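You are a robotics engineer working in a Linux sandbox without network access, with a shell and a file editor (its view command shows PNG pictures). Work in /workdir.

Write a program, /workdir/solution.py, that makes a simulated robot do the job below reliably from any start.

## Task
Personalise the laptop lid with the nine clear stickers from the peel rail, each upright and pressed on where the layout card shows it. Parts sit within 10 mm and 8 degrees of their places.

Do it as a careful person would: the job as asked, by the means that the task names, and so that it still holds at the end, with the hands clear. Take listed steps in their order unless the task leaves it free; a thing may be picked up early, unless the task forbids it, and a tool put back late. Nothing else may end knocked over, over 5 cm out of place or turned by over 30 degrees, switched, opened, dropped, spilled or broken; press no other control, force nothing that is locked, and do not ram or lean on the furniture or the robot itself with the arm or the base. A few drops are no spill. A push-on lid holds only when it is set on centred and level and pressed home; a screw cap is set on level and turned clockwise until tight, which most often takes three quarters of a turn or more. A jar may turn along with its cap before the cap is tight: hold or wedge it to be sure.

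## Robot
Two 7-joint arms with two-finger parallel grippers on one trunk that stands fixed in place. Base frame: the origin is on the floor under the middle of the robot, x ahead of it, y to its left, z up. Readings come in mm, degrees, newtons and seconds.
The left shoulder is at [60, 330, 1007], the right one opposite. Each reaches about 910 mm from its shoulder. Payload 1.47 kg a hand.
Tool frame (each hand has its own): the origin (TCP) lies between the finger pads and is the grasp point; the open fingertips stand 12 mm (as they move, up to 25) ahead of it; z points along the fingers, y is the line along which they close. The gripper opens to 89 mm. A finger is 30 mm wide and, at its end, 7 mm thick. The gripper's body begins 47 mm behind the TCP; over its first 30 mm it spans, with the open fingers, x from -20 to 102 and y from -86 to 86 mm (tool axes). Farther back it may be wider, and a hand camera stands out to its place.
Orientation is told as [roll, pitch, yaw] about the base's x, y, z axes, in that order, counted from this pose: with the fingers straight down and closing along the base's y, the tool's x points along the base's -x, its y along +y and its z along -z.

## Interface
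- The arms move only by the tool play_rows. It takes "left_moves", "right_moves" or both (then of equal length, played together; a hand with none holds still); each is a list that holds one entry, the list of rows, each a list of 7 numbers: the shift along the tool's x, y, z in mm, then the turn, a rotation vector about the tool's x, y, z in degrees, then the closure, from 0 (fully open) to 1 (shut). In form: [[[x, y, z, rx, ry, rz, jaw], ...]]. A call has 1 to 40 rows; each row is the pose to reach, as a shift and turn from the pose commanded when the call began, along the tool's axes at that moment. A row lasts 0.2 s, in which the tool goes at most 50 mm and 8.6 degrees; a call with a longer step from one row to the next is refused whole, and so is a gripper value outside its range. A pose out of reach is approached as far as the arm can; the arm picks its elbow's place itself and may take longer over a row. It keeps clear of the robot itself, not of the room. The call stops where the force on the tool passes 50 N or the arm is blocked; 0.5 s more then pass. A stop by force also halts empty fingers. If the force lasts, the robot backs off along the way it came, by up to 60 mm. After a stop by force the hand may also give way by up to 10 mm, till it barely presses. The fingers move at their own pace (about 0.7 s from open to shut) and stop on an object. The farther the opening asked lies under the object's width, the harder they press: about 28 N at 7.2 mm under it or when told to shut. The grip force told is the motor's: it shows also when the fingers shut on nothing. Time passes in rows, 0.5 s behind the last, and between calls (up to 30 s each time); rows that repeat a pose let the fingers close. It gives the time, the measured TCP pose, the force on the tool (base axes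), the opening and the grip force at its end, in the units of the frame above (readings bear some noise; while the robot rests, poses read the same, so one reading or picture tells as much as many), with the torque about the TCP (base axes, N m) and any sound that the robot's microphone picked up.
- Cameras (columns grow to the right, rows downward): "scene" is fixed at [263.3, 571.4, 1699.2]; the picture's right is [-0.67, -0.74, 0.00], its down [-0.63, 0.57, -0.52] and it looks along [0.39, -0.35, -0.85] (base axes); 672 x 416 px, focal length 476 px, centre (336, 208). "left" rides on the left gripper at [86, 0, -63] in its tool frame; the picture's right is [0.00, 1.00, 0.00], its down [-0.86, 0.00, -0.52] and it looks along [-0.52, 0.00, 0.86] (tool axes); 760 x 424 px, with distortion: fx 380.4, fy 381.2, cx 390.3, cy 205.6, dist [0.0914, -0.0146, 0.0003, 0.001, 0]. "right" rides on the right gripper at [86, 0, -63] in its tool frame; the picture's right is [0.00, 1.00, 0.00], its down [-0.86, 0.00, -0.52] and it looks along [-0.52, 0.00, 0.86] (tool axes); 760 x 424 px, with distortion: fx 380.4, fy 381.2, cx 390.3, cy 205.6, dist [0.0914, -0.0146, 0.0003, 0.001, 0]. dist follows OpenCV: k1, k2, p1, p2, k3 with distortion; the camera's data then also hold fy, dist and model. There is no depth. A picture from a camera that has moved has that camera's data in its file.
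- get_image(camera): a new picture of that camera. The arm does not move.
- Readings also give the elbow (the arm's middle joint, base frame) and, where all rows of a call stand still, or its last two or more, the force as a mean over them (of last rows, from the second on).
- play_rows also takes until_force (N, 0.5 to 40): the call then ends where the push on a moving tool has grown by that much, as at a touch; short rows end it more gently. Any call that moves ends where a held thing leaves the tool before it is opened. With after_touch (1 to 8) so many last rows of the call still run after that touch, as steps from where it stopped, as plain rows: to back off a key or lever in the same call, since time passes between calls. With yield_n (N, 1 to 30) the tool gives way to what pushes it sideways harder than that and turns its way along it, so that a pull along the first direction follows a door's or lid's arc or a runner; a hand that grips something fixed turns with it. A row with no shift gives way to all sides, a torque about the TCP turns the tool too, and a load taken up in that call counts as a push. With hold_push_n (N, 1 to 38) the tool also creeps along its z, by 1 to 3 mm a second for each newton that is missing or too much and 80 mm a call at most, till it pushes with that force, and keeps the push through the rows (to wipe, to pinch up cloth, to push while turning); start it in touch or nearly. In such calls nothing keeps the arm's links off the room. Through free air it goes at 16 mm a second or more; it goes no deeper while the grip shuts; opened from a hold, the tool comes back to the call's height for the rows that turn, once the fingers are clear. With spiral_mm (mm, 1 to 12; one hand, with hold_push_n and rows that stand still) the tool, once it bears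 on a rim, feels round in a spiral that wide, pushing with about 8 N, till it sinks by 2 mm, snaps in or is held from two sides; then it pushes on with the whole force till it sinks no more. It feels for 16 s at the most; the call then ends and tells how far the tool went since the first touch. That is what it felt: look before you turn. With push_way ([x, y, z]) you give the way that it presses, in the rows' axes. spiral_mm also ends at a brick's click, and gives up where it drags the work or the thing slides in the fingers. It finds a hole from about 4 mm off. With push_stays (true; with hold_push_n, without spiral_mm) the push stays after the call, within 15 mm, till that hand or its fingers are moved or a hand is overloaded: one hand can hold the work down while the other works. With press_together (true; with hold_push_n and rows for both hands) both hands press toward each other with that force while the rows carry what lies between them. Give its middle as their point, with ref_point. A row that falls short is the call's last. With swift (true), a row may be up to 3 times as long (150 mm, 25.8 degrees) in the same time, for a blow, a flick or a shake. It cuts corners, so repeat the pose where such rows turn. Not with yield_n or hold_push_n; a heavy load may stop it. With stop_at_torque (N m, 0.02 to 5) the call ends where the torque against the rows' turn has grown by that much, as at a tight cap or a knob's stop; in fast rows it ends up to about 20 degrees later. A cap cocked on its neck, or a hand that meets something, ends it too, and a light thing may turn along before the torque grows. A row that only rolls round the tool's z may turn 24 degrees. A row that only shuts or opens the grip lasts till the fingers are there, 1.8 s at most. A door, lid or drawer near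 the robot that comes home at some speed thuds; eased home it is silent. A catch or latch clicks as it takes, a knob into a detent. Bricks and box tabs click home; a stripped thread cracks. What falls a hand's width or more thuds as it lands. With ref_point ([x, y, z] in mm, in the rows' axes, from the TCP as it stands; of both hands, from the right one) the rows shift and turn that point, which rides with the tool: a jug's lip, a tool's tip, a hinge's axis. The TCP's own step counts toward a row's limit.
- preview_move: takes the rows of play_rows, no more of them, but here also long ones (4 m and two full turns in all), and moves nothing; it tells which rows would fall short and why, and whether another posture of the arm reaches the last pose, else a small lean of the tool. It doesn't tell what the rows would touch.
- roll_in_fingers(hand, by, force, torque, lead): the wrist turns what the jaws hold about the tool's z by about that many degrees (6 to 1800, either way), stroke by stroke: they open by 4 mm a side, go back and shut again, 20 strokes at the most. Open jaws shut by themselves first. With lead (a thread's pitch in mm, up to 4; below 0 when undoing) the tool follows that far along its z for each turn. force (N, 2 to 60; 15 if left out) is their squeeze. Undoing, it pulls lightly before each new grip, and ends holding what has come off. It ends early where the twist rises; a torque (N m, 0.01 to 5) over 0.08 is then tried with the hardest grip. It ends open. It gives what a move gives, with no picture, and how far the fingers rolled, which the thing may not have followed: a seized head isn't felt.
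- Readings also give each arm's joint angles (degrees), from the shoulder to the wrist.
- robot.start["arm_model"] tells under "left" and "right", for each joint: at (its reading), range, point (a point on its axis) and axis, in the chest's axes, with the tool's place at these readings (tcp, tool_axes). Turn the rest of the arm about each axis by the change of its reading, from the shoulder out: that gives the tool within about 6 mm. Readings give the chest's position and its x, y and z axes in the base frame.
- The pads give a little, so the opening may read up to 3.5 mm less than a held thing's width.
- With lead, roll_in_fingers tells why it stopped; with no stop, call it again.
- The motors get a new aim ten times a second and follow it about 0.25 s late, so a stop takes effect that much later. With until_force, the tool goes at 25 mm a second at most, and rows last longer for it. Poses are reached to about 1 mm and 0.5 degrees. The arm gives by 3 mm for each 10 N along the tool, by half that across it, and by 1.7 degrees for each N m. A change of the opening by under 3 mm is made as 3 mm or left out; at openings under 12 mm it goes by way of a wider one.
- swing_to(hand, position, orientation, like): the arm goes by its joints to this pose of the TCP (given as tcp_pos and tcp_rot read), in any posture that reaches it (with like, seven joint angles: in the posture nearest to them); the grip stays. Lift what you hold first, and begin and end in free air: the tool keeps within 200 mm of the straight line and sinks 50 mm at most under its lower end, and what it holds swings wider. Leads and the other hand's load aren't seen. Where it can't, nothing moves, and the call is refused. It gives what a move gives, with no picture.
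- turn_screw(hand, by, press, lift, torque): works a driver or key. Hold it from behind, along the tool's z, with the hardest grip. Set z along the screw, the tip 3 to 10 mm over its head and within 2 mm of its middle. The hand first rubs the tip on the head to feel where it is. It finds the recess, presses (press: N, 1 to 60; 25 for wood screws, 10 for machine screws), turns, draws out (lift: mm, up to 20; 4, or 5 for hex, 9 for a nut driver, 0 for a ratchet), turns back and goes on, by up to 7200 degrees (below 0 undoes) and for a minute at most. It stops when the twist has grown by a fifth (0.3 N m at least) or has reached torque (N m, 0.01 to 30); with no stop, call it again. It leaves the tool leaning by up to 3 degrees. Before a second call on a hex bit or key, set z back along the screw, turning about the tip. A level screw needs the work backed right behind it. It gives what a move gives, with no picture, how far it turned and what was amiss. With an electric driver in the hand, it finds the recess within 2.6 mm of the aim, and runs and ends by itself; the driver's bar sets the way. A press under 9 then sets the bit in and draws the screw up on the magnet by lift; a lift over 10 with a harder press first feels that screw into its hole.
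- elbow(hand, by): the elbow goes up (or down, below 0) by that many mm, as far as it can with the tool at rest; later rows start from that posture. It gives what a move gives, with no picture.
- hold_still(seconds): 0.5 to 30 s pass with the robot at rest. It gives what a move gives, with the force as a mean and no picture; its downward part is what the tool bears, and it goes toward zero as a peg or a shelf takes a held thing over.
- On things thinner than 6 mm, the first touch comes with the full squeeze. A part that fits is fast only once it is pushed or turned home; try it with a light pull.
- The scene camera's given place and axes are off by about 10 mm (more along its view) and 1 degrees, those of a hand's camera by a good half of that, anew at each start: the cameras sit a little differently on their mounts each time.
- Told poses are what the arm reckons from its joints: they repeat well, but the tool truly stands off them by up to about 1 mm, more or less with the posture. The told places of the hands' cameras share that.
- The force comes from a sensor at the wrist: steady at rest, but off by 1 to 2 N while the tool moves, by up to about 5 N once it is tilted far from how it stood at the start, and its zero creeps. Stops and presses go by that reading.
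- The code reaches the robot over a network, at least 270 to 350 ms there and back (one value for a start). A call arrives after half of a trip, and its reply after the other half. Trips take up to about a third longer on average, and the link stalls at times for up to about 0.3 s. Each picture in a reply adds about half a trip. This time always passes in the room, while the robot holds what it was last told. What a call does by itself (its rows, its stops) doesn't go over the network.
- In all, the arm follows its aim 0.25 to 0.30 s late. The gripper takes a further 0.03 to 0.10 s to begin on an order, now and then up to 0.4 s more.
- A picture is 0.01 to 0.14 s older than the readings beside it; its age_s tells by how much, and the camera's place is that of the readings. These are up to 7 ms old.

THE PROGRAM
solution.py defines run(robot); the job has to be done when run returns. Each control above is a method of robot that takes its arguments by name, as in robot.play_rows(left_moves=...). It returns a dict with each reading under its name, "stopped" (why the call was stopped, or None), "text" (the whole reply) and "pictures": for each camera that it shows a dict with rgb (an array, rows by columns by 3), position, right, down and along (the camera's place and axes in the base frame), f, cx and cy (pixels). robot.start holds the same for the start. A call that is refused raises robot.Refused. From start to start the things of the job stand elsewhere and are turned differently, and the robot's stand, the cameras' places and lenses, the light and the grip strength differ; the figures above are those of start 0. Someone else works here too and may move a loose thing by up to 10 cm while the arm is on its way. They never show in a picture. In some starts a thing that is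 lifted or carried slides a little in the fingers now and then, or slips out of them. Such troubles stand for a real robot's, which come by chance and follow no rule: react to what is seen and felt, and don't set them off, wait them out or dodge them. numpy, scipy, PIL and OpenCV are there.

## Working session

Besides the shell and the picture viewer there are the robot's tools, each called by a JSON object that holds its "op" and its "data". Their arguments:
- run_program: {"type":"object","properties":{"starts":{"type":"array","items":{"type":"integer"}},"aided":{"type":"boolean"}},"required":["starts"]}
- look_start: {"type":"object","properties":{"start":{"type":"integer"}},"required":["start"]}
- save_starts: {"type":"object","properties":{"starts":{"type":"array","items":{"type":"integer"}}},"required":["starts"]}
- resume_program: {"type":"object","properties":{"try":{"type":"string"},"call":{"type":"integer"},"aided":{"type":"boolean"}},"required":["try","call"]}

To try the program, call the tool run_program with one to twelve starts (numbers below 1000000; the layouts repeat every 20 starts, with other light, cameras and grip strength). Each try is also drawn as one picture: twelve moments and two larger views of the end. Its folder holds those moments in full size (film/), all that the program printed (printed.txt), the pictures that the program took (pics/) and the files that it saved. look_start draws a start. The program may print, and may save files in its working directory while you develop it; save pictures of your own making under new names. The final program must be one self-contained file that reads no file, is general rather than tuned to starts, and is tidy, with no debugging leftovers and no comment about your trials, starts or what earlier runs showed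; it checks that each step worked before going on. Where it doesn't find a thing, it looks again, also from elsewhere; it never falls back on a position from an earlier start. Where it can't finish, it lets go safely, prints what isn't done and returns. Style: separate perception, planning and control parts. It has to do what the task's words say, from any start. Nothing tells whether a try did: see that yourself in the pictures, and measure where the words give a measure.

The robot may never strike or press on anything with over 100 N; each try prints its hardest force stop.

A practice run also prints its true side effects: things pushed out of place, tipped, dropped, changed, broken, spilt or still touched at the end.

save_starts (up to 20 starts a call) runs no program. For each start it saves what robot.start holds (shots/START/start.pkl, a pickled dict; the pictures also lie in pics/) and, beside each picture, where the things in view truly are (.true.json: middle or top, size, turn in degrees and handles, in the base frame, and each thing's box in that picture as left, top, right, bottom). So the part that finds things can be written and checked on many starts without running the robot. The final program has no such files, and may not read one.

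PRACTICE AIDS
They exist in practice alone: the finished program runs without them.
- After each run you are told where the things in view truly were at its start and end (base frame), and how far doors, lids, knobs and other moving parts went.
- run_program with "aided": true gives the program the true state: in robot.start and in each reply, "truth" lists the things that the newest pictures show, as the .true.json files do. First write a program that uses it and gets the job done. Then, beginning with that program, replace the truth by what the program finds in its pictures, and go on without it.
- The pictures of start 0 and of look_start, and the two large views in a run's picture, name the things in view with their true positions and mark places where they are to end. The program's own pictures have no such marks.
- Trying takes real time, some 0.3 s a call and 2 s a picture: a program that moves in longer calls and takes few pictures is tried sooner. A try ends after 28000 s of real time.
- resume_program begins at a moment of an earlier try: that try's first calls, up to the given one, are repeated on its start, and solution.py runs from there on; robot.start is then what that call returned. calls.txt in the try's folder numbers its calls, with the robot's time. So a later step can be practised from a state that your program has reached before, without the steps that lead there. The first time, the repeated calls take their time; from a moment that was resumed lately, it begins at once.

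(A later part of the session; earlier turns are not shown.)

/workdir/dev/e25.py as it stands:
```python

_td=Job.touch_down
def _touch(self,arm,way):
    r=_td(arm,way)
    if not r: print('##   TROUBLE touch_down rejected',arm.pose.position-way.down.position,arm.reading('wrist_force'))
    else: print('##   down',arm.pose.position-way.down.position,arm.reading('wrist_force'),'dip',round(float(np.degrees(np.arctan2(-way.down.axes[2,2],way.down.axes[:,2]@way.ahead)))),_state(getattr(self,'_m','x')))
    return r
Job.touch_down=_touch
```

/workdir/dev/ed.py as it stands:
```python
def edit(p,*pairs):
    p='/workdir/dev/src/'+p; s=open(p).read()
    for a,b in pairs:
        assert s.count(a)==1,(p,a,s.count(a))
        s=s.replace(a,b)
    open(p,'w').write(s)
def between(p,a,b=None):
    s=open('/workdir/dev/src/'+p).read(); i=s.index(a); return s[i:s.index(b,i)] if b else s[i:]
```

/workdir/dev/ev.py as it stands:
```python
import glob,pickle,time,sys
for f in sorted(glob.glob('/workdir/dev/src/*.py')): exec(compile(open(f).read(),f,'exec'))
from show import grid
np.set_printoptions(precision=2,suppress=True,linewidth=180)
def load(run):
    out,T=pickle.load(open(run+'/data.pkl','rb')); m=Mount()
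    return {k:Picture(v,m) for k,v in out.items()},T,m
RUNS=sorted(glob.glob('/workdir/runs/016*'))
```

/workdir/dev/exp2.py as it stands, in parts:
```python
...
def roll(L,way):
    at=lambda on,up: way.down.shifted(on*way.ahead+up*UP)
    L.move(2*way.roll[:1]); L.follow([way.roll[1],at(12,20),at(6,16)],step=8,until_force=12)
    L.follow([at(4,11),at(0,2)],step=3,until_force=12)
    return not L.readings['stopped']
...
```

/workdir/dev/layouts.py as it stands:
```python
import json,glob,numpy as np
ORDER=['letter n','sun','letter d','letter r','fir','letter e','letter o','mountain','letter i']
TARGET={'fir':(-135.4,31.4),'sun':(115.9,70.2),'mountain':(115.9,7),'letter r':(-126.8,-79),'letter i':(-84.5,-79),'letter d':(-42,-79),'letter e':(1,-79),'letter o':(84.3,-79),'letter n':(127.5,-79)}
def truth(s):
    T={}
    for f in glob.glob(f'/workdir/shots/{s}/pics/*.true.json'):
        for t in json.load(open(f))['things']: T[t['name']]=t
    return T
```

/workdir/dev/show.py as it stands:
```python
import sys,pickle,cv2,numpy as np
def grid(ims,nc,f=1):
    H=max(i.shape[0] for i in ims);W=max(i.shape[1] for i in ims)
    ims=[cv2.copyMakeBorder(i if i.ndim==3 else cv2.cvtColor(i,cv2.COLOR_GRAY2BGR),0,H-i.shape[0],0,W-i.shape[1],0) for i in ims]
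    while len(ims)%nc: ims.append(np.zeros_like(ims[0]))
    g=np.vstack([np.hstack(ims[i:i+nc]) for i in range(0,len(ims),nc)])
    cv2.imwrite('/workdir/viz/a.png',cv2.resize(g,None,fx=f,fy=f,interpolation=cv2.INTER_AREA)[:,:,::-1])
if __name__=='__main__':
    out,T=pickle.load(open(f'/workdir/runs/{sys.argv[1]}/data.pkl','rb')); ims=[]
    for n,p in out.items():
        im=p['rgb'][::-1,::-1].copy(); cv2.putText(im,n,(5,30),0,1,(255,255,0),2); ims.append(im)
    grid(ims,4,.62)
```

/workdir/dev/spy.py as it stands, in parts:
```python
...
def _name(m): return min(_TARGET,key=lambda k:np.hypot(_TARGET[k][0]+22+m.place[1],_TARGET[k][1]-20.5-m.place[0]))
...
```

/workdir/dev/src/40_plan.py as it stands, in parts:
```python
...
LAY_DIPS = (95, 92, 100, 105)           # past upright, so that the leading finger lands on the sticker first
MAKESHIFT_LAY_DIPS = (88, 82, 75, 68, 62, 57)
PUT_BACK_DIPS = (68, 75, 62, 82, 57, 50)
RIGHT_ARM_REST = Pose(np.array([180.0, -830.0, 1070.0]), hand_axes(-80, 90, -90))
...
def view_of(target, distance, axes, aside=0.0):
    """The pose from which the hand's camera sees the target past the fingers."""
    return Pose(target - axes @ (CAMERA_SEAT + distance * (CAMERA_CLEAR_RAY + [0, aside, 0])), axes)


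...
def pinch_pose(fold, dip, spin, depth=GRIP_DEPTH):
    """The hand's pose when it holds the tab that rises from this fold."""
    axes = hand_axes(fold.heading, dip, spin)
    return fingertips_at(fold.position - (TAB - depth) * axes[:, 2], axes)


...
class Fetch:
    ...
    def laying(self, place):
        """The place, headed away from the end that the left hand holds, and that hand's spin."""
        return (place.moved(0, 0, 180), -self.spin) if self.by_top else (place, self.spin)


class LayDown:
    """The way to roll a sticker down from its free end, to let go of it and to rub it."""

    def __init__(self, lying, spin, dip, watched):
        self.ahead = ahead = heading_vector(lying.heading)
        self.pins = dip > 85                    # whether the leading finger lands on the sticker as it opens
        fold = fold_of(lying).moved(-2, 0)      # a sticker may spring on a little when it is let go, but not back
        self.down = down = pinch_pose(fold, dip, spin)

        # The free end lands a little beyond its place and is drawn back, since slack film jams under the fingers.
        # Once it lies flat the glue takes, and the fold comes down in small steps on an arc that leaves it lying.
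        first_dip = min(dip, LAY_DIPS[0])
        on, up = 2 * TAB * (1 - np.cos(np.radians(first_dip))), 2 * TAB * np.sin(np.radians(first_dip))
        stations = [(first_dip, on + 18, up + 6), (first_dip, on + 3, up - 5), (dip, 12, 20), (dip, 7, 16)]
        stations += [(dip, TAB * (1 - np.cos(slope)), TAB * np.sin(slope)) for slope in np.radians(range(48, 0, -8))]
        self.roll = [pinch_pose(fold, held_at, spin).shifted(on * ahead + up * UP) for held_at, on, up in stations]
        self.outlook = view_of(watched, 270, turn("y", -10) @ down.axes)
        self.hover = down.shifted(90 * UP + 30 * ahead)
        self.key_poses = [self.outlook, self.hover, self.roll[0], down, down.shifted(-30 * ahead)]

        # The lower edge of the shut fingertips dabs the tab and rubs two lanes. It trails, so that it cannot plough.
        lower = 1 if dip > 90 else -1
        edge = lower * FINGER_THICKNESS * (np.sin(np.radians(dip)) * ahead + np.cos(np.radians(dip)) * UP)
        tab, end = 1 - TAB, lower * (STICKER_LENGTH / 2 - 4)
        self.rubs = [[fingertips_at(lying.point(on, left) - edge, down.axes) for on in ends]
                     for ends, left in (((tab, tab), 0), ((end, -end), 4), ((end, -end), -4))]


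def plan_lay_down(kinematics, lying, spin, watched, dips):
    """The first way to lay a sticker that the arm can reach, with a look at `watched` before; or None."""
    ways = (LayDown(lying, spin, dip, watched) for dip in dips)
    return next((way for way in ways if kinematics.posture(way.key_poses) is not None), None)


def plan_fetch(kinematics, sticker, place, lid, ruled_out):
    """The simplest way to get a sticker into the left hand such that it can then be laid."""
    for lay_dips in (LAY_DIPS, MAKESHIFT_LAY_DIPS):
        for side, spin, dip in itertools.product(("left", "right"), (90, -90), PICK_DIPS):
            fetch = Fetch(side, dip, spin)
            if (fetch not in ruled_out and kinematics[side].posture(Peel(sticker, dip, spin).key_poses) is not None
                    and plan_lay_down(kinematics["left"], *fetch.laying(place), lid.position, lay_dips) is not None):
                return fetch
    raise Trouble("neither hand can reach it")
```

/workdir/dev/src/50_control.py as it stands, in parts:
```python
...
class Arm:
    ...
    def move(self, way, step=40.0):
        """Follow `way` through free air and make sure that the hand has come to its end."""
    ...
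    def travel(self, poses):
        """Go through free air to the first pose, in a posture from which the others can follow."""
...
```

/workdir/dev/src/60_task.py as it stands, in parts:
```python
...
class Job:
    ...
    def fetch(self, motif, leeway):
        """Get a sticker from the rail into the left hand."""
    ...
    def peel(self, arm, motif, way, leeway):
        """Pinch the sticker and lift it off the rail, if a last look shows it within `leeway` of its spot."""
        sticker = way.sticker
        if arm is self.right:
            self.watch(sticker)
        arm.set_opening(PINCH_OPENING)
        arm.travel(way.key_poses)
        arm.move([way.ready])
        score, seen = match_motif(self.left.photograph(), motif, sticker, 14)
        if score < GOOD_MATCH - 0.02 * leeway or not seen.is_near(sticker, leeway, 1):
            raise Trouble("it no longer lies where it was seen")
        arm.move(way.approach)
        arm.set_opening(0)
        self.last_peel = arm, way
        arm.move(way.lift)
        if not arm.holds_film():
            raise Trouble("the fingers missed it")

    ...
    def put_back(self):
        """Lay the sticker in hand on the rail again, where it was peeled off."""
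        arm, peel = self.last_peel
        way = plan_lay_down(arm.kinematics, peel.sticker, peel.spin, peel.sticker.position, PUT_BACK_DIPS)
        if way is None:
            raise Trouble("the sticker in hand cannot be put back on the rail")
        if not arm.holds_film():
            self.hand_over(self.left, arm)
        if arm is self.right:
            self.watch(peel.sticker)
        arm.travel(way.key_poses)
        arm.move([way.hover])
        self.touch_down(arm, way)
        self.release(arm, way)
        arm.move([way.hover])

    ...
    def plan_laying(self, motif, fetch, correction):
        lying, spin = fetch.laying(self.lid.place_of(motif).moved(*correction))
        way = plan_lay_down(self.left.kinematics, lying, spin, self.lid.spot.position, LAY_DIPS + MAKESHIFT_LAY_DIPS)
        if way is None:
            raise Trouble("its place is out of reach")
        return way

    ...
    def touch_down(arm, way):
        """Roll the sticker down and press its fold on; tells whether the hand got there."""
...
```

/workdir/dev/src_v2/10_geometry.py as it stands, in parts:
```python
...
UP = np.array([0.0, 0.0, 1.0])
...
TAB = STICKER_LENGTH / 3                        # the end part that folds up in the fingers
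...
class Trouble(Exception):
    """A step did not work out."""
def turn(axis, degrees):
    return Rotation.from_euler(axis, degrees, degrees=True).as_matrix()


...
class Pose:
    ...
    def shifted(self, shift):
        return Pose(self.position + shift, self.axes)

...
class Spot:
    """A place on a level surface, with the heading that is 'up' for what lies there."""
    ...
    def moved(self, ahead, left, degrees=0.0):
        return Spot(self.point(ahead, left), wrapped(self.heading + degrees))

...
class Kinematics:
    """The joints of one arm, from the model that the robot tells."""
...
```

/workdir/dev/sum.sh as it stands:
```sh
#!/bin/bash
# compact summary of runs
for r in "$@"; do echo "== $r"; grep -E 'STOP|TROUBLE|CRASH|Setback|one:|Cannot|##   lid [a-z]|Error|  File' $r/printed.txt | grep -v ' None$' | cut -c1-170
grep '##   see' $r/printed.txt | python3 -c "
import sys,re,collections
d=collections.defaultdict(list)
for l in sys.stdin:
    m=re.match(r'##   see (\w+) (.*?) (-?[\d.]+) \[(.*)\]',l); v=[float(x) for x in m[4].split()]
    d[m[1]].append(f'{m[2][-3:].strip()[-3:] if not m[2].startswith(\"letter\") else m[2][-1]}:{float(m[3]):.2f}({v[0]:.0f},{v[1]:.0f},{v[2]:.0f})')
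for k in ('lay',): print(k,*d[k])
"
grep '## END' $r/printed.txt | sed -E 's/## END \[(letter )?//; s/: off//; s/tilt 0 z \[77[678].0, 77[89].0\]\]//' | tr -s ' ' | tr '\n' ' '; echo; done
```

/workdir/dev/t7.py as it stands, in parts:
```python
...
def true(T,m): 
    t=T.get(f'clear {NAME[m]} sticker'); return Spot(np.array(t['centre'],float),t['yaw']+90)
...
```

```bash
cd /workdir/dev; cat > t9.py <<'E'
from ev import *
from layouts import *
st=pickle.load(open('/workdir/shots/0/start.pkl','rb')); K={s:Kinematics(st,s) for s in('left','right')}
dip=lambda w: 'X' if w is None else f"{np.degrees(np.arctan2(-w.hover.axes[2,2],w.hover.axes[:,2]@w.ahead)):.0f}"
for s in map(int,sys.argv[1:]):
    T=truth(s); t=time.time()
    rail=Spot(np.array(T['sticker peel rail']['centre'])*[1,1,0]+810*UP,T['sticker peel rail']['yaw']+90)
    lap=Spot(np.array(T['laptop']['centre'])*[1,1,0]+777.5*UP,T['laptop']['yaw']-90); lid=lap.moved(20.5,22); o=[]
    for i,k in enumerate(ORDER):
        place=lap.moved(TARGET[k][1],-TARGET[k][0]); sp=rail.moved(-38,200-50*i)
        try:
            f=plan_fetch(K,sp,place,lid,()); w=plan_lay_down(K['left'],*f.laying(place),lid.position,LAY_DIPS+MAKESHIFT_LAY_DIPS)
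            b=plan_lay_down(K[f.side],sp,f.spin,sp.position,PUT_BACK_DIPS)
            o.append(f"{f.side[0]}{f.dip}{'+' if f.spin>0 else '-'}{dip(w)}/{dip(b)}")
        except Trouble as e: o.append('NONE')
    print(s,' '.join(o),round(time.time()-t),flush=True)
E
(python3 t9.py 0 1 2 3 4 5 6 7 8 9 > /tmp/a.txt &  python3 t9.py 10 11 12 13 14 15 16 17 18 19 > /tmp/b.txt; wait); cat /tmp/a.txt /tmp/b.txt
```

```text
0 l30+95/68 r30+95/68 l30+95/68 l30+95/68 l30+95/68 l30+95/68 l30+95/68 l30+95/57 l30+95/X 6
1 l30+95/68 r30+100/68 l30+95/68 l30+95/68 r30+95/68 l30+95/50 l30+95/X r30+95/68 r30+95/68 11
2 l30+95/68 r30+95/68 l30+95/68 l30+95/68 l30+95/68 l30+95/62 l30+95/X r30+95/68 r30+95/68 8
3 l30+95/68 r30+100/68 l30+95/68 l30+95/68 r30+95/68 l30+95/68 l30+95/62 l30+92/X l30+95/X 11
4 l30+95/68 r30+100/68 l30+95/68 l30+95/68 l30+95/68 l30+95/62 l42+95/X r30+95/68 r30+95/68 9
5 l30+95/68 r30+95/68 l30+95/68 l30+95/68 l30+95/68 l30+95/68 l30+95/68 l30+95/68 l30+95/62 5
6 l30+95/68 r30+100/68 l30+95/68 l30+95/68 r30+95/68 l30+95/X r30+95/68 r30+95/68 r30+95/68 11
7 l30+95/68 r30+100/68 l30+95/68 l30+95/68 r30+95/68 l30+95/68 l30+95/57 l30+92/X r30+95/68 17
8 l30+95/68 r30+95/68 l30+95/68 l30+95/68 l30+95/68 l30+95/68 l42+95/68 r30+95/68 r42+95/68 10
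9 l30+95/68 l30+95/68 l30+95/68 l30+95/68 l30+95/68 l30+95/68 l30+95/X l42+95/X r30+95/68 8
10 l30+95/68 r30+100/68 l30+95/68 l30+95/68 r30+95/68 l30+95/68 l30+95/57 l30+92/X r30+95/68 10
11 l30+95/68 r30+95/68 l30+95/68 l30+95/68 l30+95/68 l30+95/68 l42+95/62 l42+95/X r30+95/68 6
12 l30+95/68 r30+95/68 l30+95/68 l30+95/68 l30+95/68 l30+95/68 l30+95/68 l30+95/62 l30+95/X 9
13 l30+95/68 r30+100/68 l30+95/68 l30+95/68 r30+95/68 l30+95/68 l30+95/X l30+92/X r30+95/68 9
14 l30+95/68 r30+100/68 l30+95/68 l30+95/68 r30+95/68 l30+95/X r30+95/68 r30+95/68 r30+95/68 11
15 l30+95/68 r30+100/68 l30+95/68 l30+95/68 r30+95/68 l30+95/68 l30+95/62 l30+92/X r30+95/68 9
16 l30+95/68 r30+105/68 l30+95/68 l30+95/68 r30+95/68 l30+95/X l30+95/X r30+95/68 r30+95/68 14
17 l30+95/68 r30+95/68 l30+95/68 l30+95/68 l30+95/68 l30+95/68 l30+95/68 l42+95/68 r30+95/68 9
18 l30+95/68 r30+100/68 l30+95/68 l30+95/68 r30+95/68 l30+95/62 l30+95/X l42+92/X r30+95/68 16
19 l30+95/68 r30+100/68 l30+95/68 l30+95/68 r30+95/68 l30+95/68 l30+95/68 l30+92/62 l30+95/X 17
```

```bash
cd /workdir/dev; python3 - <<'E'
from ed import edit,between
edit('40_plan.py',
("PUT_BACK_DIPS = (68, 75, 62, 82, 57, 50)","PUT_BACK_DIPS = (68, 60, 50, 42, 30)"),
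("def __init__(self, lying, spin, dip, watched):","def __init__(self, lying, spin, dip, lid=None):"),
(between('40_plan.py',"        stations = [(first_dip","        # The lower edge"),'''        arc = [(TAB * (1 - np.cos(slope)), TAB * np.sin(slope)) for slope in np.radians(range(48, 0, -8))]
        stations = [(first_dip, on + 18, up + 6), (first_dip, on + 3, up - 5)]
        stations += [(dip, *station) for station in [(12, 20), (7, 16)] + arc if station[1] < up - 5]
        self.roll = [pinch_pose(fold, held_at, spin).shifted(on * ahead + up * UP) for held_at, on, up in stations]
        self.hover = down.shifted(90 * UP + 30 * ahead)
        self.outlook = view_of(lid.position, 270, turn("y", -10) @ down.axes) if lid else self.hover
        self.key_poses = [self.outlook, self.hover, self.roll[0], down, down.shifted(-30 * ahead)]

'''),
(between('40_plan.py',"def plan_lay_down","    return next((way"),'''def plan_lay_down(kinematics, lying, spin, dips, lid=None):
    """The first way to lay a sticker that the arm can reach, after a look at the lid if it goes there; or None."""
    ways = (LayDown(lying, spin, dip, lid) for dip in dips)
'''),
("*fetch.laying(place), lid.position, lay_dips)","*fetch.laying(place), lay_dips, lid)"))
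edit('60_task.py',
("peel.spin, peel.sticker.position, PUT_BACK_DIPS)","peel.spin, PUT_BACK_DIPS)"),
("spin, self.lid.spot.position, LAY_DIPS + MAKESHIFT_LAY_DIPS)","spin, LAY_DIPS + MAKESHIFT_LAY_DIPS, self.lid.spot)"),
("        arm.travel(way.key_poses)\n        arm.move([way.hover])\n        self.touch_down(arm, way)","        arm.travel(way.key_poses)\n        self.touch_down(arm, way)"))
s=open('t9.py').read().replace("lid.position,LAY_DIPS+MAKESHIFT_LAY_DIPS)","LAY_DIPS+MAKESHIFT_LAY_DIPS,lid)").replace("sp.position,PUT","PUT"); open('t9.py','w').write(s)
E
cat > e27.py <<'E'

_fetch=Job.fetch; _once=set()
def _f(self,motif,leeway):
    r=_fetch(self,motif,leeway)
    if _name(motif) in ('sun','letter o','letter d','mountain') and motif not in _once:
        _once.add(motif); print('##  ',r); raise Trouble('forced')
    return r
Job.fetch=_f
E
(python3 t9.py 0 1 2 3 4 6 7 > /tmp/a.txt &  python3 t9.py 9 11 13 14 16 18 19 > /tmp/b.txt; wait); cat /tmp/a.txt /tmp/b.txt | grep -oE '[lr][0-9]+[+-][0-9]+/(X|30|42)' | sort | uniq -c; ./mk2.sh spy.py e25.py e27.py
```

```text
      1 l30+92/42
      1 l30+92/X
      1 l30+95/30
      3 l30+95/42
      2 l30+95/X
      1 l42+92/30
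      1 l42+95/42
      2 l42+95/X
```

{"op": "run_program", "data": {"starts": [319,333], "aided": true}}

```text
start 319: the program ran to its end; ended at 281 s after 104 calls; force stops 0; side effects: cut sun is still touched; picture: runs/062_start319/film.png
truly, at the start (base frame, mm): laptop middle [695.0, 335.0, 753.0], turned 90.0 degrees; clear letter n sticker middle [607.0, 87.0, 810.0], turned -99.0 degrees; clear sun sticker middle [599.0, 37.0, 810.0], turned -99.0 degrees; clear letter d sticker middle [592.0, -12.0, 810.0], turned -99.0 degrees; clear letter r sticker middle [584.0, -61.0, 810.0], turned -99.0 degrees; clear fir sticker middle [576.0, -111.0, 810.0], turned -99.0 degrees; clear letter e sticker middle [569.0, -160.0, 810.0], turned -99.0 degrees; clear letter o sticker middle [561.0, -210.0, 810.0], turned -99.0 degrees; clear mountain sticker middle [553.0, -259.0, 810.0], turned -99.0 degrees; clear letter i sticker middle [545.0, -308.0, 810.0], turned -99.0 degrees; sticker peel rail middle [613.0, -117.0, 775.0], turned -99.0 degrees; laptop lid middle [696.0, 335.0, 772.0], turned to -0.0 degrees (shut 0.0, open 100.0); motorbike sticker middle [716.0, 357.0, 778.0], turned -81.0 degrees
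truly, at the end (base frame, mm): laptop middle [695.0, 335.0, 753.0], turned 90.0 degrees; clear letter n sticker middle [607.0, 87.0, 810.0], turned -99.0 degrees; clear sun sticker middle [551.0, 42.0, 882.0], turned -100.0 degrees; clear letter d sticker middle [592.0, -12.0, 810.0], turned -99.0 degrees; clear letter r sticker middle [584.0, -61.0, 810.0], turned -99.0 degrees; clear fir sticker middle [576.0, -111.0, 810.0], turned -99.0 degrees; clear letter e sticker middle [568.0, -160.0, 810.0], turned -99.0 degrees; clear letter o sticker middle [561.0, -210.0, 810.0], turned -99.0 degrees; clear mountain sticker middle [553.0, -259.0, 810.0], turned -99.0 degrees; clear letter i sticker middle [545.0, -308.0, 810.0], turned -99.0 degrees; sticker peel rail middle [613.0, -117.0, 775.0], turned -99.0 degrees; laptop lid middle [696.0, 335.0, 772.0], turned to -0.0 degrees (shut 0.0, open 100.0); motorbike sticker middle [716.0, 357.0, 778.0], turned -81.0 degrees; printer power button middle [876.0, 36.0, 913.0], slid to -0.0 (shut 0.0, open 2.0); printer copy button middle [894.0, 14.0, 913.0], slid to -0.0 (shut 0.0, open 2.0); printer scan button middle [911.0, -8.0, 913.0], slid to -0.0 (shut 0.0, open 2.0)
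truly, parts that move: laptop lid turns from 0 (shut) to 100 (open) degrees: -0 at the start, -0 to -0 on the way, -0 at the end; printer tray extension slides from 0 (shut) to 82 (open) mm: 0 at the start, 0 to 0 on the way, 0 at the end; printer paper flap turns from 0 (shut) to 90 (open) degrees: 90 at the start, 90 to 90 on the way, 90 at the end; printer power button slides from 0 (shut) to 2 (open) mm: -0 at the start, -0 to -0 on the way, -0 at the end; printer copy button slides from 0 (shut) to 2 (open) mm: -0 at the start, -0 to -0 on the way, -0 at the end; printer scan button slides from 0 (shut) to 2 (open) mm: -0 at the start, -0 to -0 on the way, -0 at the end; printer test button slides from 0 (shut) to 2 (open) mm: -0 at the start, -0 to -0 on the way, -0 at the end

start 333: the program ran to its end; ended at 477 s after 197 calls; force stops 0; side effects: cut mountain is still touched; picture: runs/062_start333/film.png
truly, at the start (base frame, mm): laptop middle [695.0, 335.0, 753.0], turned 90.0 degrees; clear letter n sticker middle [585.0, 35.0, 810.0], turned -89.0 degrees; clear sun sticker middle [586.0, -15.0, 810.0], turned -89.0 degrees; clear letter d sticker middle [586.0, -65.0, 810.0], turned -89.0 degrees; clear letter r sticker middle [587.0, -114.0, 810.0], turned -89.0 degrees; clear fir sticker middle [587.0, -164.0, 810.0], turned -89.0 degrees; clear letter e sticker middle [588.0, -214.0, 810.0], turned -89.0 degrees; clear letter o sticker middle [588.0, -264.0, 810.0], turned -89.0 degrees; clear mountain sticker middle [589.0, -314.0, 810.0], turned -89.0 degrees; clear letter i sticker middle [589.0, -364.0, 810.0], turned -89.0 degrees; sticker peel rail middle [625.0, -164.0, 775.0], turned -89.0 degrees; laptop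 lid middle [696.0, 335.0, 772.0], turned to -0.0 degrees (shut 0.0, open 100.0); motorbike sticker middle [716.0, 357.0, 778.0], turned -81.0 degrees
truly, at the end (base frame, mm): laptop middle [695.0, 335.0, 753.0], turned 90.0 degrees; clear letter n sticker middle [584.0, 35.0, 810.0], turned -89.0 degrees; clear sun sticker middle [766.0, 224.0, 778.0], turned -90.0 degrees; clear letter d sticker middle [586.0, -65.0, 810.0], turned -89.0 degrees; clear letter r sticker middle [586.0, -115.0, 810.0], turned -89.0 degrees; clear fir sticker middle [726.0, 472.0, 778.0], turned -90.0 degrees; clear letter e sticker middle [587.0, -215.0, 810.0], turned -89.0 degrees; clear letter o sticker middle [588.0, -265.0, 810.0], turned -89.0 degrees; clear mountain sticker middle [693.0, 350.0, 1052.0], turned 0.0 degrees; motorbike sticker middle [716.0, 357.0, 778.0], turned -81.0 degrees; laptop lid middle [696.0, 335.0, 772.0], turned to -0.0 degrees (shut 0.0, open 100.0); layout card middle [950.0, 443.0, 829.0], turned -90.0 degrees; backing paper scrap middle [911.0, 257.0, 740.0], its own corners [[863.0, 249.0, 740.0], [883.0, 227.0, 740.0], [916.0, 221.0, 740.0], [927.0, 299.0, 740.0]], 100% lying open; printer tray extension middle [944.0, 194.0, 766.0], slid to 0.0 (shut 0.0, open 82.0)
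truly, parts that move: laptop lid turns from 0 (shut) to 100 (open) degrees: -0 at the start, -0 to -0 on the way, -0 at the end; printer tray extension slides from 0 (shut) to 82 (open) mm: 0 at the start, 0 to 0 on the way, 0 at the end; printer paper flap turns from 0 (shut) to 90 (open) degrees: 90 at the start, 90 to 90 on the way, 90 at the end; printer power button slides from 0 (shut) to 2 (open) mm: -0 at the start, -0 to -0 on the way, -0 at the end; printer copy button slides from 0 (shut) to 2 (open) mm: -0 at the start, -0 to -0 on the way, -0 at the end; printer scan button slides from 0 (shut) to 2 (open) mm: -0 at the start, -0 to -0 on the way, -0 at the end
```

```bash
cd /workdir/dev; ./sum.sh ../runs/062_*; grep -hE '## put_back' ../runs/062_*/printed.txt | cut -c1-150
```

```text
== ../runs/062_start319
##   TROUBLE in read_card only 3 stickers were read off the card
Setback with the sticker for +132 mm across and +51 mm up from the lid's print: forced.
##   TROUBLE touch_down rejected [-3.9 -1.9 -9.9] [-1.1, 0.8, 0.0]
##   TROUBLE in release it stuck to the fingers
##   TROUBLE in put_back it stuck to the fingers
Cannot go on: it stuck to the fingers.
Not done: no sticker was put on.
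lay
fir [-150.4 -581.4 -9. ] tilt 0 z [810.0, 810.0]] sun [-214.2 -177.1 -10. ] tilt 69 z [857.0, 907.0]] mountain [-149. -478.1 -9. ] tilt 0 z [810.0, 810.0]] r [ -32. -522.8 -9. ] tilt 0 z [810.0, 810.0]] i [ -71. -727.5 -9. ] tilt 0 z [810.0, 810.0]] d [ -24. -389. -9.] tilt 0 z [810.0, 810.0]] e [ -48. -494. -9.] tilt 0 z [810.0, 810.0]] o [ -55. -460.7 -9. ] tilt 0 z [810.0, 810.0]] n [ -9. -120.5 -9. ] tilt 0 z [810.0, 810.0]] 
== ../runs/062_start333
Setback with the sticker for +130 mm across and +51 mm up from the lid's print: forced.
##   STOP call 163 play_rows stopped in row 5 (left hand): the held thing left the tool; the commanded pose is now the measured one [] clock: 417.0 left_tcp_pos: [745.0, 
Setback with the sticker for +130 mm across and -14 mm up from the lid's print: forced.
##   TROUBLE in put_back the sticker in hand cannot be put back on the rail
Cannot go on: the sticker in hand cannot be put back on the rail.
Not done: the sticker for -28 mm across and -98 mm up from the lid's print was not put on; the sticker for -112 mm across and -98 mm up from the lid's print was not put o
lay sun:0.67(-0,-3,6) fir:0.86(-1,-2,0)
fir [-0.4 1.6 0. ]  sun [0.8 4.9 0. ]  mountain [ -9. 130.9 90. ] tilt 90 z [1021.0, 1082.0]] r [ -30. -576.8 1. ] tilt 0 z [810.0, 810.0]] i [ -27. -784.5 1. ] tilt 0 z [810.0, 810.0]] d [ -30. -442. 1.] tilt 0 z [810.0, 810.0]] e [ -29. -549. 1.] tilt 0 z [810.0, 810.0]] o [ -28. -515.7 1. ] tilt 0 z [810.0, 810.0]] n [ -32. -172.5 1. ] tilt 0 z [810.0, 810.0]] 
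## put_back call 102 t 278.6 w 88.9 0.4 [sun: off [-214.2 -177.1  -11. ] tilt 69 z [788.0, 839.0]]
## put_back call 73 t 198.2 w 88.4 0.0 [sun: off [-177.2 -232.1    0. ] tilt 1 z [810.0, 811.0]]
## put_back call 192 t 472.6 w 0.3 38.0 [mountain: off [-123.  -533.1    1. ] tilt 32 z [906.0, 933.0]]
```

```bash
cd /workdir; python3 - <<'E'
import json,glob
for f in glob.glob('shots/0/pics/*.true.json')[:3]:
    d=json.load(open(f)); d=d if isinstance(d,list) else d.get('things',d)
    for t in d:
        if 'rail' in t['name'] or 'letter n' in t['name']: print(t)
E
grep -E 'down|## (release|put_back|peel)|REFUSED' runs/062_start333/printed.txt | cut -c1-160; python3 - <<'E'
import cv2,glob,numpy as np
f=sorted(glob.glob('/workdir/runs/062_start333/pics/*_left.png')); print(len(f))
a=[cv2.imread(x) for x in (f[13],f[15])]
cv2.imwrite('/tmp/c.png',np.hstack(a))
E
```

```text
{'name': 'clear letter n sticker', 'centre': [603.0, 90.0, 810.0], 'size': [38.0, 52.0, 0.0], 'yaw': -93.0, 'tilt': 0, 'foot_top_z': [810.0, 810.0], 'box': [384, 188, 412, 211]}
{'name': 'sticker peel rail', 'centre': [628.0, -111.0, 775.0], 'size': [460.0, 83.0, 70.0], 'yaw': -93.0, 'tilt': 0, 'foot_top_z': [740.0, 810.0], 'box': [364, 93, 524, 220]}
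{'name': 'clear letter n sticker', 'centre': [603.0, 90.0, 810.0], 'size': [38.0, 52.0, 0.0], 'yaw': -93.0, 'tilt': 0, 'foot_top_z': [810.0, 810.0], 'box': [612, 246, 676, 290]}
{'name': 'sticker peel rail', 'centre': [628.0, -111.0, 775.0], 'size': [460.0, 83.0, 70.0], 'yaw': -93.0, 'tilt': 0, 'foot_top_z': [740.0, 810.0], 'box': [206, 212, 675, 323]}
{'name': 'clear letter n sticker', 'centre': [603.0, 90.0, 810.0], 'size': [38.0, 52.0, 0.0], 'yaw': -93.0, 'tilt': 0, 'foot_top_z': [810.0, 810.0], 'box': [322, 270, 354, 303]}
{'name': 'sticker peel rail', 'centre': [628.0, -111.0, 775.0], 'size': [460.0, 83.0, 70.0], 'yaw': -93.0, 'tilt': 0, 'foot_top_z': [740.0, 810.0], 'box': [-25, 239, 365, 337]}
## peel call 43 t 118.7 w 88.8 0.3 [sun: off [-189.2 -233.1    1. ] tilt 31 z [906.0, 933.0]]
##   REFUSED call 62 swing_to right [ 37.  19.  -4. 106. -17.  38. 135.] it found no way there; nothing moved
##   down [-3.  -1.4 -6.9] [0.0, 0.4, 0.2] dip 68 [sun: off [-185.2 -232.1    1. ] tilt 54 z [799.0, 827.0]]
## release call 72 t 196.8 w 88.4 0.0 [sun: off [-177.2 -232.1    0. ] tilt 1 z [810.0, 811.0]]
## put_back call 73 t 198.2 w 88.4 0.0 [sun: off [-177.2 -232.1    0. ] tilt 1 z [810.0, 811.0]]
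## peel call 92 t 250.9 w 88.4 0.3 [sun: off [-190.2 -230.1    0. ] tilt 31 z [907.0, 934.0]]
##   down [-1.6 -0.2 -1.6] [0.8, -0.5, 11.5] dip 100 [sun: off [-7.2  4.9  0. ] tilt 0 z [777.0, 795.0]]
## release call 115 t 304.6 w 0.0 38.0 [sun: off [0.8 4.9 0. ] tilt 0 z [777.0, 778.0]]
## rub_down call 129 t 337.0 w 0.0 38.0 [sun: off [0.8 4.9 0. ] tilt 0 z [777.0, 778.0]]
## peel call 141 t 363.1 w 88.8 0.3 [fir: off [-149.4 -635.4    1. ] tilt 32 z [906.0, 934.0]]
##   REFUSED call 142 swing_to right [ -15.    1.  -12.  132.   67.  106. -138.] it found no way there; nothing moved
##   down [-1.6 -0.7 -1.1] [-2.2, -0.6, 12.4] dip 95 [fir: off [-8.4  1.6  0. ] tilt 0 z [777.0, 795.0]]
## release call 166 t 421.9 w 0.0 38.0 [fir: off [-0.4  1.6  0. ] tilt 0 z [777.0, 778.0]]
## rub_down call 181 t 455.4 w 0.0 38.0 [fir: off [-0.4  1.6  0. ] tilt 0 z [777.0, 778.0]]
## peel call 192 t 472.6 w 0.3 38.0 [mountain: off [-123.  -533.1    1. ] tilt 32 z [906.0, 933.0]]
## put_back call 192 t 472.6 w 0.3 38.0 [mountain: off [-123.  -533.1    1. ] tilt 32 z [906.0, 933.0]]
34
```

View /tmp/c.png

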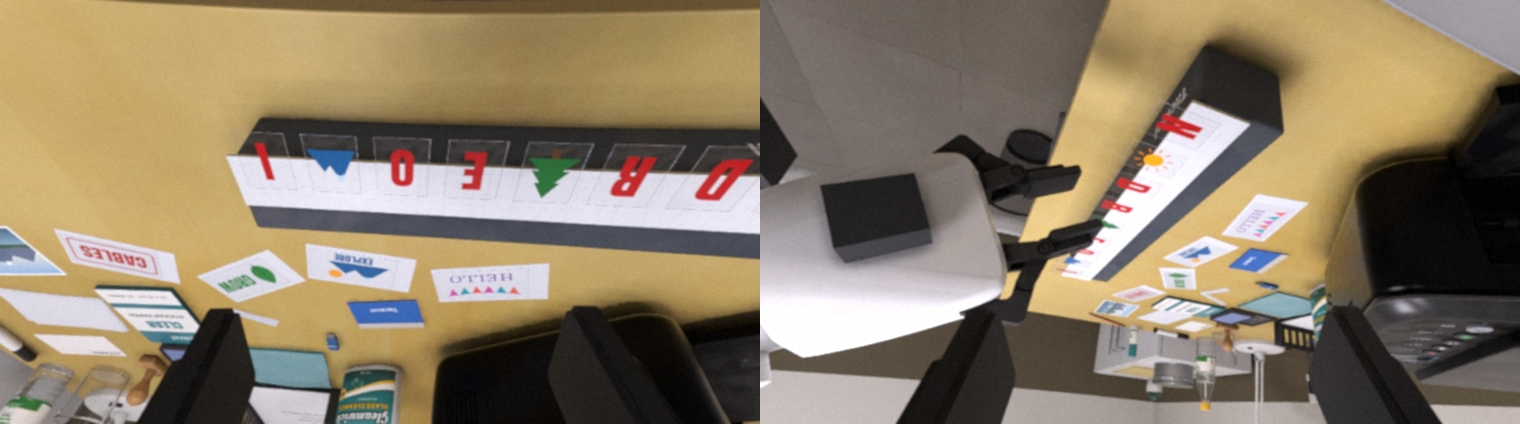

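```bash
cd /workdir/dev && wc -l src/* && cat mk2.sh && cat src/60_task.py
```

```text
  173 src/10_geometry.py
  100 src/20_picture.py
   71 src/25_features.py
  223 src/30_card.py
   72 src/35_rail.py
  151 src/40_plan.py
  140 src/50_control.py
  358 src/60_task.py
 1288 total
#!/bin/bash
cat /workdir/dev/src/*.py "$@" > /workdir/solution.py


ATTEMPTS = 5
CLEAR_HEIGHT = WORK_HEIGHT + 130
PINCH_OPENING = 38.0
RELEASE_OPENING = 16.0
LIGHT_FORCE = 4.0
TOUCH_FORCE = 5.0
TACK_FORCE = 12.0
RUB_FORCE = 15.0
LAYING_TOLERANCE = 5.0


class Job:
    def __init__(self, robot):
        readings = dict(robot.start)
        self.left, self.right = Arm(robot, "left", readings), Arm(robot, "right", readings)
        self.arms = {"left": self.left, "right": self.right}
        self.lid = None
        self.motifs = []
        self.on_rail = {}           # motif: its spot, as last seen
        self.laid = set()
        self.ruled_out = set()      # ways to fetch that an arm did not manage
        self.last_peel = None       # arm and way

    # Looking

    def look(self, choices):
        self.left.travel([self.left.first_reachable(choices)])
        return self.left.photograph()

    def study_lid_and_card(self):
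        """Find the card and the lid, calibrate the camera over the lid, and read the layout."""
        trouble = Trouble("no layout card was found")
        for attempt, (point, distance, heading) in enumerate(2 * CARD_SEARCH):
            try:
                self.left.rise_to(CLEAR_HEIGHT)
                self.left.set_opening(FULL_OPENING)
                overview = self.look(views_of(np.r_[point, WORK_HEIGHT], distance, heading, 85, 15))
                card = find_card(overview)
                if card is not None:
                    return self.read_card(overview, card, 270 + 15 * attempt)
            except Trouble as error:
                trouble = error
        raise trouble

    def read_card(self, overview, rough_card, distance):
        sides = [self.look(views_of(rough_card, distance + 20, heading, 68, 10)) for heading in (-22, 22)]
        card = fit_card(sides, rough_card, tolerance=12)
        middle = overview.hits([overview.project(rough_card)], card.centre, card.normal)[0]
        front = self.look(views_of(middle, distance, heading_of(-card.normal), 60, 0))

        rough_print = find_print(front, card, overview)
        if rough_print is None:
            wider = self.look(views_of(np.r_[middle[:2] - [250, 0], WORK_HEIGHT], 560, 0, 90, 15))
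            rough_print = find_print(front, card, wider)
        if rough_print is None:
            raise Trouble("the lid that the card shows was not found")
        views = [self.look(views_of(rough_print, reach, 0, dip, spin, aside))
                 for reach, dip, spin, aside in CALIBRATION_VIEWS]
        on_lid = self.feel_lid(np.r_[rough_print[:2], calibrate(self.left.mount, views, rough_print)])
        calibrate(self.left.mount, views, on_lid, height_known=True)
        self.lid = Lid(views[3], on_lid, front, fit_card(sides + [front], middle, tolerance=3))
        self.motifs = read_layout(front, self.lid)

    def feel_lid(self, point):
        """The point at the height where the fingertips meet the lid."""
        arm, touch = self.left, fingertips_at(point, hand_axes(0, 90, 90))
        arm.set_opening(0)
        arm.travel([touch.shifted(100 * UP), touch])
        arm.move([touch.shifted(40 * UP), touch.shifted(10 * UP)], step=20)
        arm.press(TOUCH_FORCE, [arm.pose] * 12)
        error = arm.pose.position[2] - touch.position[2]
        arm.rise_to(CLEAR_HEIGHT)
        if abs(error) > 8:
            raise Trouble("the lid is not at the height where it was seen")
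        return point + error * UP

    def survey_rail(self, motifs):
        """Find those stickers on the rail; looks from elsewhere while some stay unseen."""
        self.on_rail = {}
        self.left.set_opening(FULL_OPENING)
        for point, distance, heading in RAIL_SEARCH:
            try:
                overview = self.look(views_of(np.r_[point, WORK_HEIGHT], distance, heading, 85, 20))
                rough = list(find_row(overview, motifs, self.lid).values())
                if rough:
                    lefts = [rough[0].offset_of(spot)[1] for spot in rough]
                    views = [self.look(choices) for choices in rail_views(rough[0], max(lefts), min(lefts))]
                    self.on_rail = max(measure_row(views, motifs, rough[0]), self.on_rail, key=len)
            except Trouble:
                continue
            if len(self.on_rail) == len(motifs):
                return

    def track_lid(self, picture, reach=120):
        """Take over the lid's place from a picture; tells whether the picture showed it."""
        spot = self.lid.locate(picture, reach)
        if spot is not None and not spot.is_near(self.lid.spot, 1.5, 0.7):
            self.lid.spot = spot
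        return spot is not None

    def search_lid(self):
        if not any(self.track_lid(self.look(choices), 220) for choices in lid_views(self.lid.spot.position)):
            raise Trouble("the lid was not found again")

    def unconfirmed(self, motifs):
        """Those stickers that no look, from here or from other sides, shows lying at their places."""
        missing = list(motifs)

        def tick_off(picture):
            self.track_lid(picture)
            missing[:] = [motif for motif in missing if not lies_in_place(picture, motif, self.lid.place_of(motif))]

        tick_off(self.left.photograph())
        for motif in motifs:
            for choices in lid_views(self.lid.place_of(motif).position):
                if motif in missing:
                    tick_off(self.look(choices))
        return missing

    # Fetching

    def fetch(self, motif, leeway):
        """Get a sticker from the rail into the left hand."""
        sticker = self.on_rail[motif]
        fetch = plan_fetch({side: arm.kinematics for side, arm in self.arms.items()}, sticker,
                           self.lid.place_of(motif), self.lid.spot, self.ruled_out)
        try:
            self.peel(self.arms[fetch.side], motif, Peel(sticker, fetch.dip, fetch.spin), leeway)
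        except OutOfReach:
            self.ruled_out.add(fetch)
            raise
        del self.on_rail[motif]
        if fetch.side == "right":
            self.hand_over(self.right, self.left)
            self.right.travel([RIGHT_ARM_REST])
        return fetch

    def watch(self, sticker):
        """Take the left hand to where it sees a sticker on the rail and is out of the right hand's way."""
        self.left.set_opening(FULL_OPENING)
        self.left.travel([self.left.first_reachable(views_of(sticker.position, 340, sticker.heading - 75, 60, 10))])

    def peel(self, arm, motif, way, leeway):
        """Pinch the sticker and lift it off the rail, if a last look shows it within `leeway` of its spot."""
        sticker = way.sticker
        if arm is self.right:
            self.watch(sticker)
        arm.set_opening(PINCH_OPENING)
        arm.travel(way.key_poses)
        arm.move([way.ready])
        score, seen = match_motif(self.left.photograph(), motif, sticker, 14)
        if score < GOOD_MATCH - 0.02 * leeway or not seen.is_near(sticker, leeway, 1):
            raise Trouble("it no longer lies where it was seen")
        arm.move(way.approach)
        arm.set_opening(0)
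        self.last_peel = arm, way
        arm.move(way.lift)
        if not arm.holds_film():
            raise Trouble("the fingers missed it")

    def hand_over(self, giver, taker):
        (giver_back, give), (taker_back, take) = meeting_poses(giver.side), meeting_poses(taker.side)
        left_is_further_in = self.left.pose.position[1] < -self.right.pose.position[1]
        for arm in (self.left, self.right) if left_is_further_in else (self.right, self.left):
            arm.travel(meeting_poses(arm.side))
        giver.move([give])
        for opening in (PINCH_OPENING, 60, FULL_OPENING):
            if not giver.holds_film():
                raise Trouble(f"it slipped out of the {giver.side} hand")
            taker.set_opening(opening)
            taker.move([take, take], step=25)
            taker.set_opening(0)
            if taker.holds_film():
                giver.set_opening(PINCH_OPENING)
                return giver.move([giver_back], step=15)
            taker.set_opening(opening)
            taker.move([taker_back])
        raise Trouble(f"the {taker.side} hand missed it")

    def put_back(self):
        """Lay the sticker in hand on the rail again, where it was peeled off."""
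        arm, peel = self.last_peel
        way = plan_lay_down(arm.kinematics, peel.sticker, peel.spin, PUT_BACK_DIPS)
        if way is None:
            raise Trouble("the sticker in hand cannot be put back on the rail")
        if not arm.holds_film():
            self.hand_over(self.left, arm)
        if arm is self.right:
            self.watch(peel.sticker)
        arm.travel(way.key_poses)
        self.touch_down(arm, way)
        self.release(arm, way)
        arm.move([way.hover])

    # Placing

    def plan_laying(self, motif, fetch, correction):
        lying, spin = fetch.laying(self.lid.place_of(motif).moved(*correction))
        way = plan_lay_down(self.left.kinematics, lying, spin, LAY_DIPS + MAKESHIFT_LAY_DIPS, self.lid.spot)
        if way is None:
            raise Trouble("its place is out of reach")
        return way

    def hover_over(self, motif, fetch, correction=(0, 0)):
        """Bring the hand over a sticker's place, with looks at the lid; gives the way down and the last picture."""
        arm = self.left
        for _ in range(ATTEMPTS):
            lid, way = self.lid.spot, self.plan_laying(motif, fetch, correction)
            arm.travel(way.key_poses)
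            if not self.track_lid(arm.photograph()):
                self.search_lid()
            elif self.lid.spot.is_near(lid, 10, 4):
                arm.move([way.hover])
                picture = arm.photograph()
                self.track_lid(picture)
                if self.lid.spot is lid:
                    return way, picture
                arm.rise_to(way.outlook.position[2])
        raise Trouble("the lid does not keep still")

    @staticmethod
    def touch_down(arm, way):
        """Roll the sticker down and press its fold on; tells whether the hand got there."""
        if not arm.holds_film():
            raise Trouble("it slipped out of the fingers")
        arm.move(2 * way.roll[:1])
        arm.follow(way.roll[1:], step=8, until_force=TACK_FORCE)
        if arm.pose.is_near(way.down, 12, 3):
            arm.press(TACK_FORCE if way.pins else LIGHT_FORCE)
        return arm.pose.is_near(way.down, 9, 3)

    def lay(self, motif, fetch):
        """Lay the sticker on its place; while the fingers still hold it, a look tells whether to lay it anew."""
        arm, correction = self.left, np.zeros(2)
        for attempts_left in (3, 2, 1, 0):
            way, before = self.hover_over(motif, fetch, correction)
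            if self.touch_down(arm, way):
                place, after = self.lid.place_of(motif), arm.photograph()
                if not attempts_left:
                    return way
                if lid_kept_still(before, after, place):
                    score, seen = match_motif(after, motif, place, 15, range(-6, 7, 3), fetch.free_rows)
                    miss = place.offset_of(seen)[:2]
                    if score < GOOD_MATCH or np.linalg.norm(miss) < LAYING_TOLERANCE:
                        return way
                    correction -= miss
            arm.let_up(np.linalg.norm(arm.reading("wrist_force")))
            arm.move([pose for pose in way.roll[::-1] if pose.position[2] > arm.pose.position[2]] + [way.hover])
        raise Trouble("it did not come down on the lid")

    @staticmethod
    def release(arm, way):
        """Open, stick the sticker fast with the leading finger, then draw back just above it to fold the tab down."""
        force = LIGHT_FORCE
        arm.press(force, [arm.pose] * 5, opening=RELEASE_OPENING)
        if way.pins:
            arm.press(force := RUB_FORCE)
        past_tab = arm.pose.shifted(3 * UP - 30 * way.ahead)
        arm.let_up(force)
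        arm.glide(past_tab, step=3)
        arm.glide(past_tab.shifted(24 * UP - 5 * way.ahead), step=8)
        arm.set_opening(0)
        if arm.holds_film():
            raise Trouble("it stuck to the fingers")

    def rub_down(self, way):
        """Dab and rub the sticker flat; tells whether the fingertips met the lid for that."""
        arm = self.left
        for start, end in way.rubs:
            arm.move([start.shifted(14 * UP), start.shifted(4 * UP)], step=15)
            arm.press(TOUCH_FORCE)
            if not arm.pose.is_near(start, 8, 3):
                return False
            arm.stroke(RUB_FORCE, end)
            arm.let_up(RUB_FORCE, clearance=10)
        return True

    def press_on(self, motif, fetch, way):
        """Rub the sticker, and once more if a look then shows it or the lid to be elsewhere."""
        for last_time in (False, True):
            lid, rubbed = self.lid.spot, self.rub_down(way)
            self.left.rise_to(way.roll[0].position[2])
            self.left.move([way.hover])
            if last_time or (rubbed and not self.unconfirmed([motif]) and self.lid.spot.is_near(lid, 4, 2)):
                return
            way = self.hover_over(motif, fetch)[0]

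    def apply(self, motif, leeway):
        fetch = self.fetch(motif, leeway)
        way = self.lay(motif, fetch)
        self.release(self.left, way)
        self.laid.add(motif)
        self.press_on(motif, fetch, way)
        self.left.rise_to(CLEAR_HEIGHT + 30)

    # The whole job

    def recover(self):
        """Get both hands clear and empty."""
        for arm in self.arms.values():
            arm.rise_to(CLEAR_HEIGHT)
        if any(arm.holds_film() for arm in self.arms.values()):
            self.put_back()
        if not self.right.pose.is_near(RIGHT_ARM_REST, 30, 30):
            self.right.travel([RIGHT_ARM_REST])

    def stretch_for(self, motif):
        return np.linalg.norm(self.lid.place_of(motif).position - self.left.kinematics.shoulder)

    def apply_all(self):
        """Put the stickers on, from the far side of the lid to the near one."""
        setbacks = Counter()
        while waiting := [motif for motif in self.motifs if motif not in self.laid and setbacks[motif] < ATTEMPTS]:
            if not self.on_rail.keys() & waiting:
                self.survey_rail([motif for motif in self.motifs if motif not in self.laid])
            if not self.on_rail.keys() & waiting:
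                raise Trouble(f"{len(waiting)} of the stickers were not found on the rail")
            motif = max(self.on_rail.keys() & waiting, key=self.stretch_for)
            try:
                self.apply(motif, leeway=4 + 2 * setbacks[motif])
                self.ruled_out.clear()
            except Trouble as trouble:
                print(f"Setback with {motif}: {trouble}.")
                setbacks[motif] += 1
                was_peeled = motif not in self.on_rail
                if was_peeled or not isinstance(trouble, OutOfReach):
                    self.on_rail = {}
                self.recover()
                if was_peeled:
                    self.search_lid()

    def do(self):
        try:
            self.right.travel([RIGHT_ARM_REST])
            self.study_lid_and_card()
            self.apply_all()
        except Trouble as trouble:
            print(f"Cannot go on: {trouble}.")
        for arm in self.arms.values():
            arm.rise_to(CLEAR_HEIGHT)
        if not self.laid:
            raise Trouble("no sticker was put on")
        self.search_lid()
        laid = [motif for motif in self.motifs if motif in self.laid]
        faults = ([f"{motif} was not put on" for motif in self.motifs if motif not in laid]
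                  + [f"{motif} is not seen at its place" for motif in self.unconfirmed(laid)])
        if faults:
            raise Trouble("; ".join(faults))


def run(robot):
    try:
        Job(robot).do()
        print(f"Done: all {STICKER_COUNT} stickers are pressed on where the card shows them.")
    except Trouble as trouble:
        print(f"Not done: {trouble}.")
```

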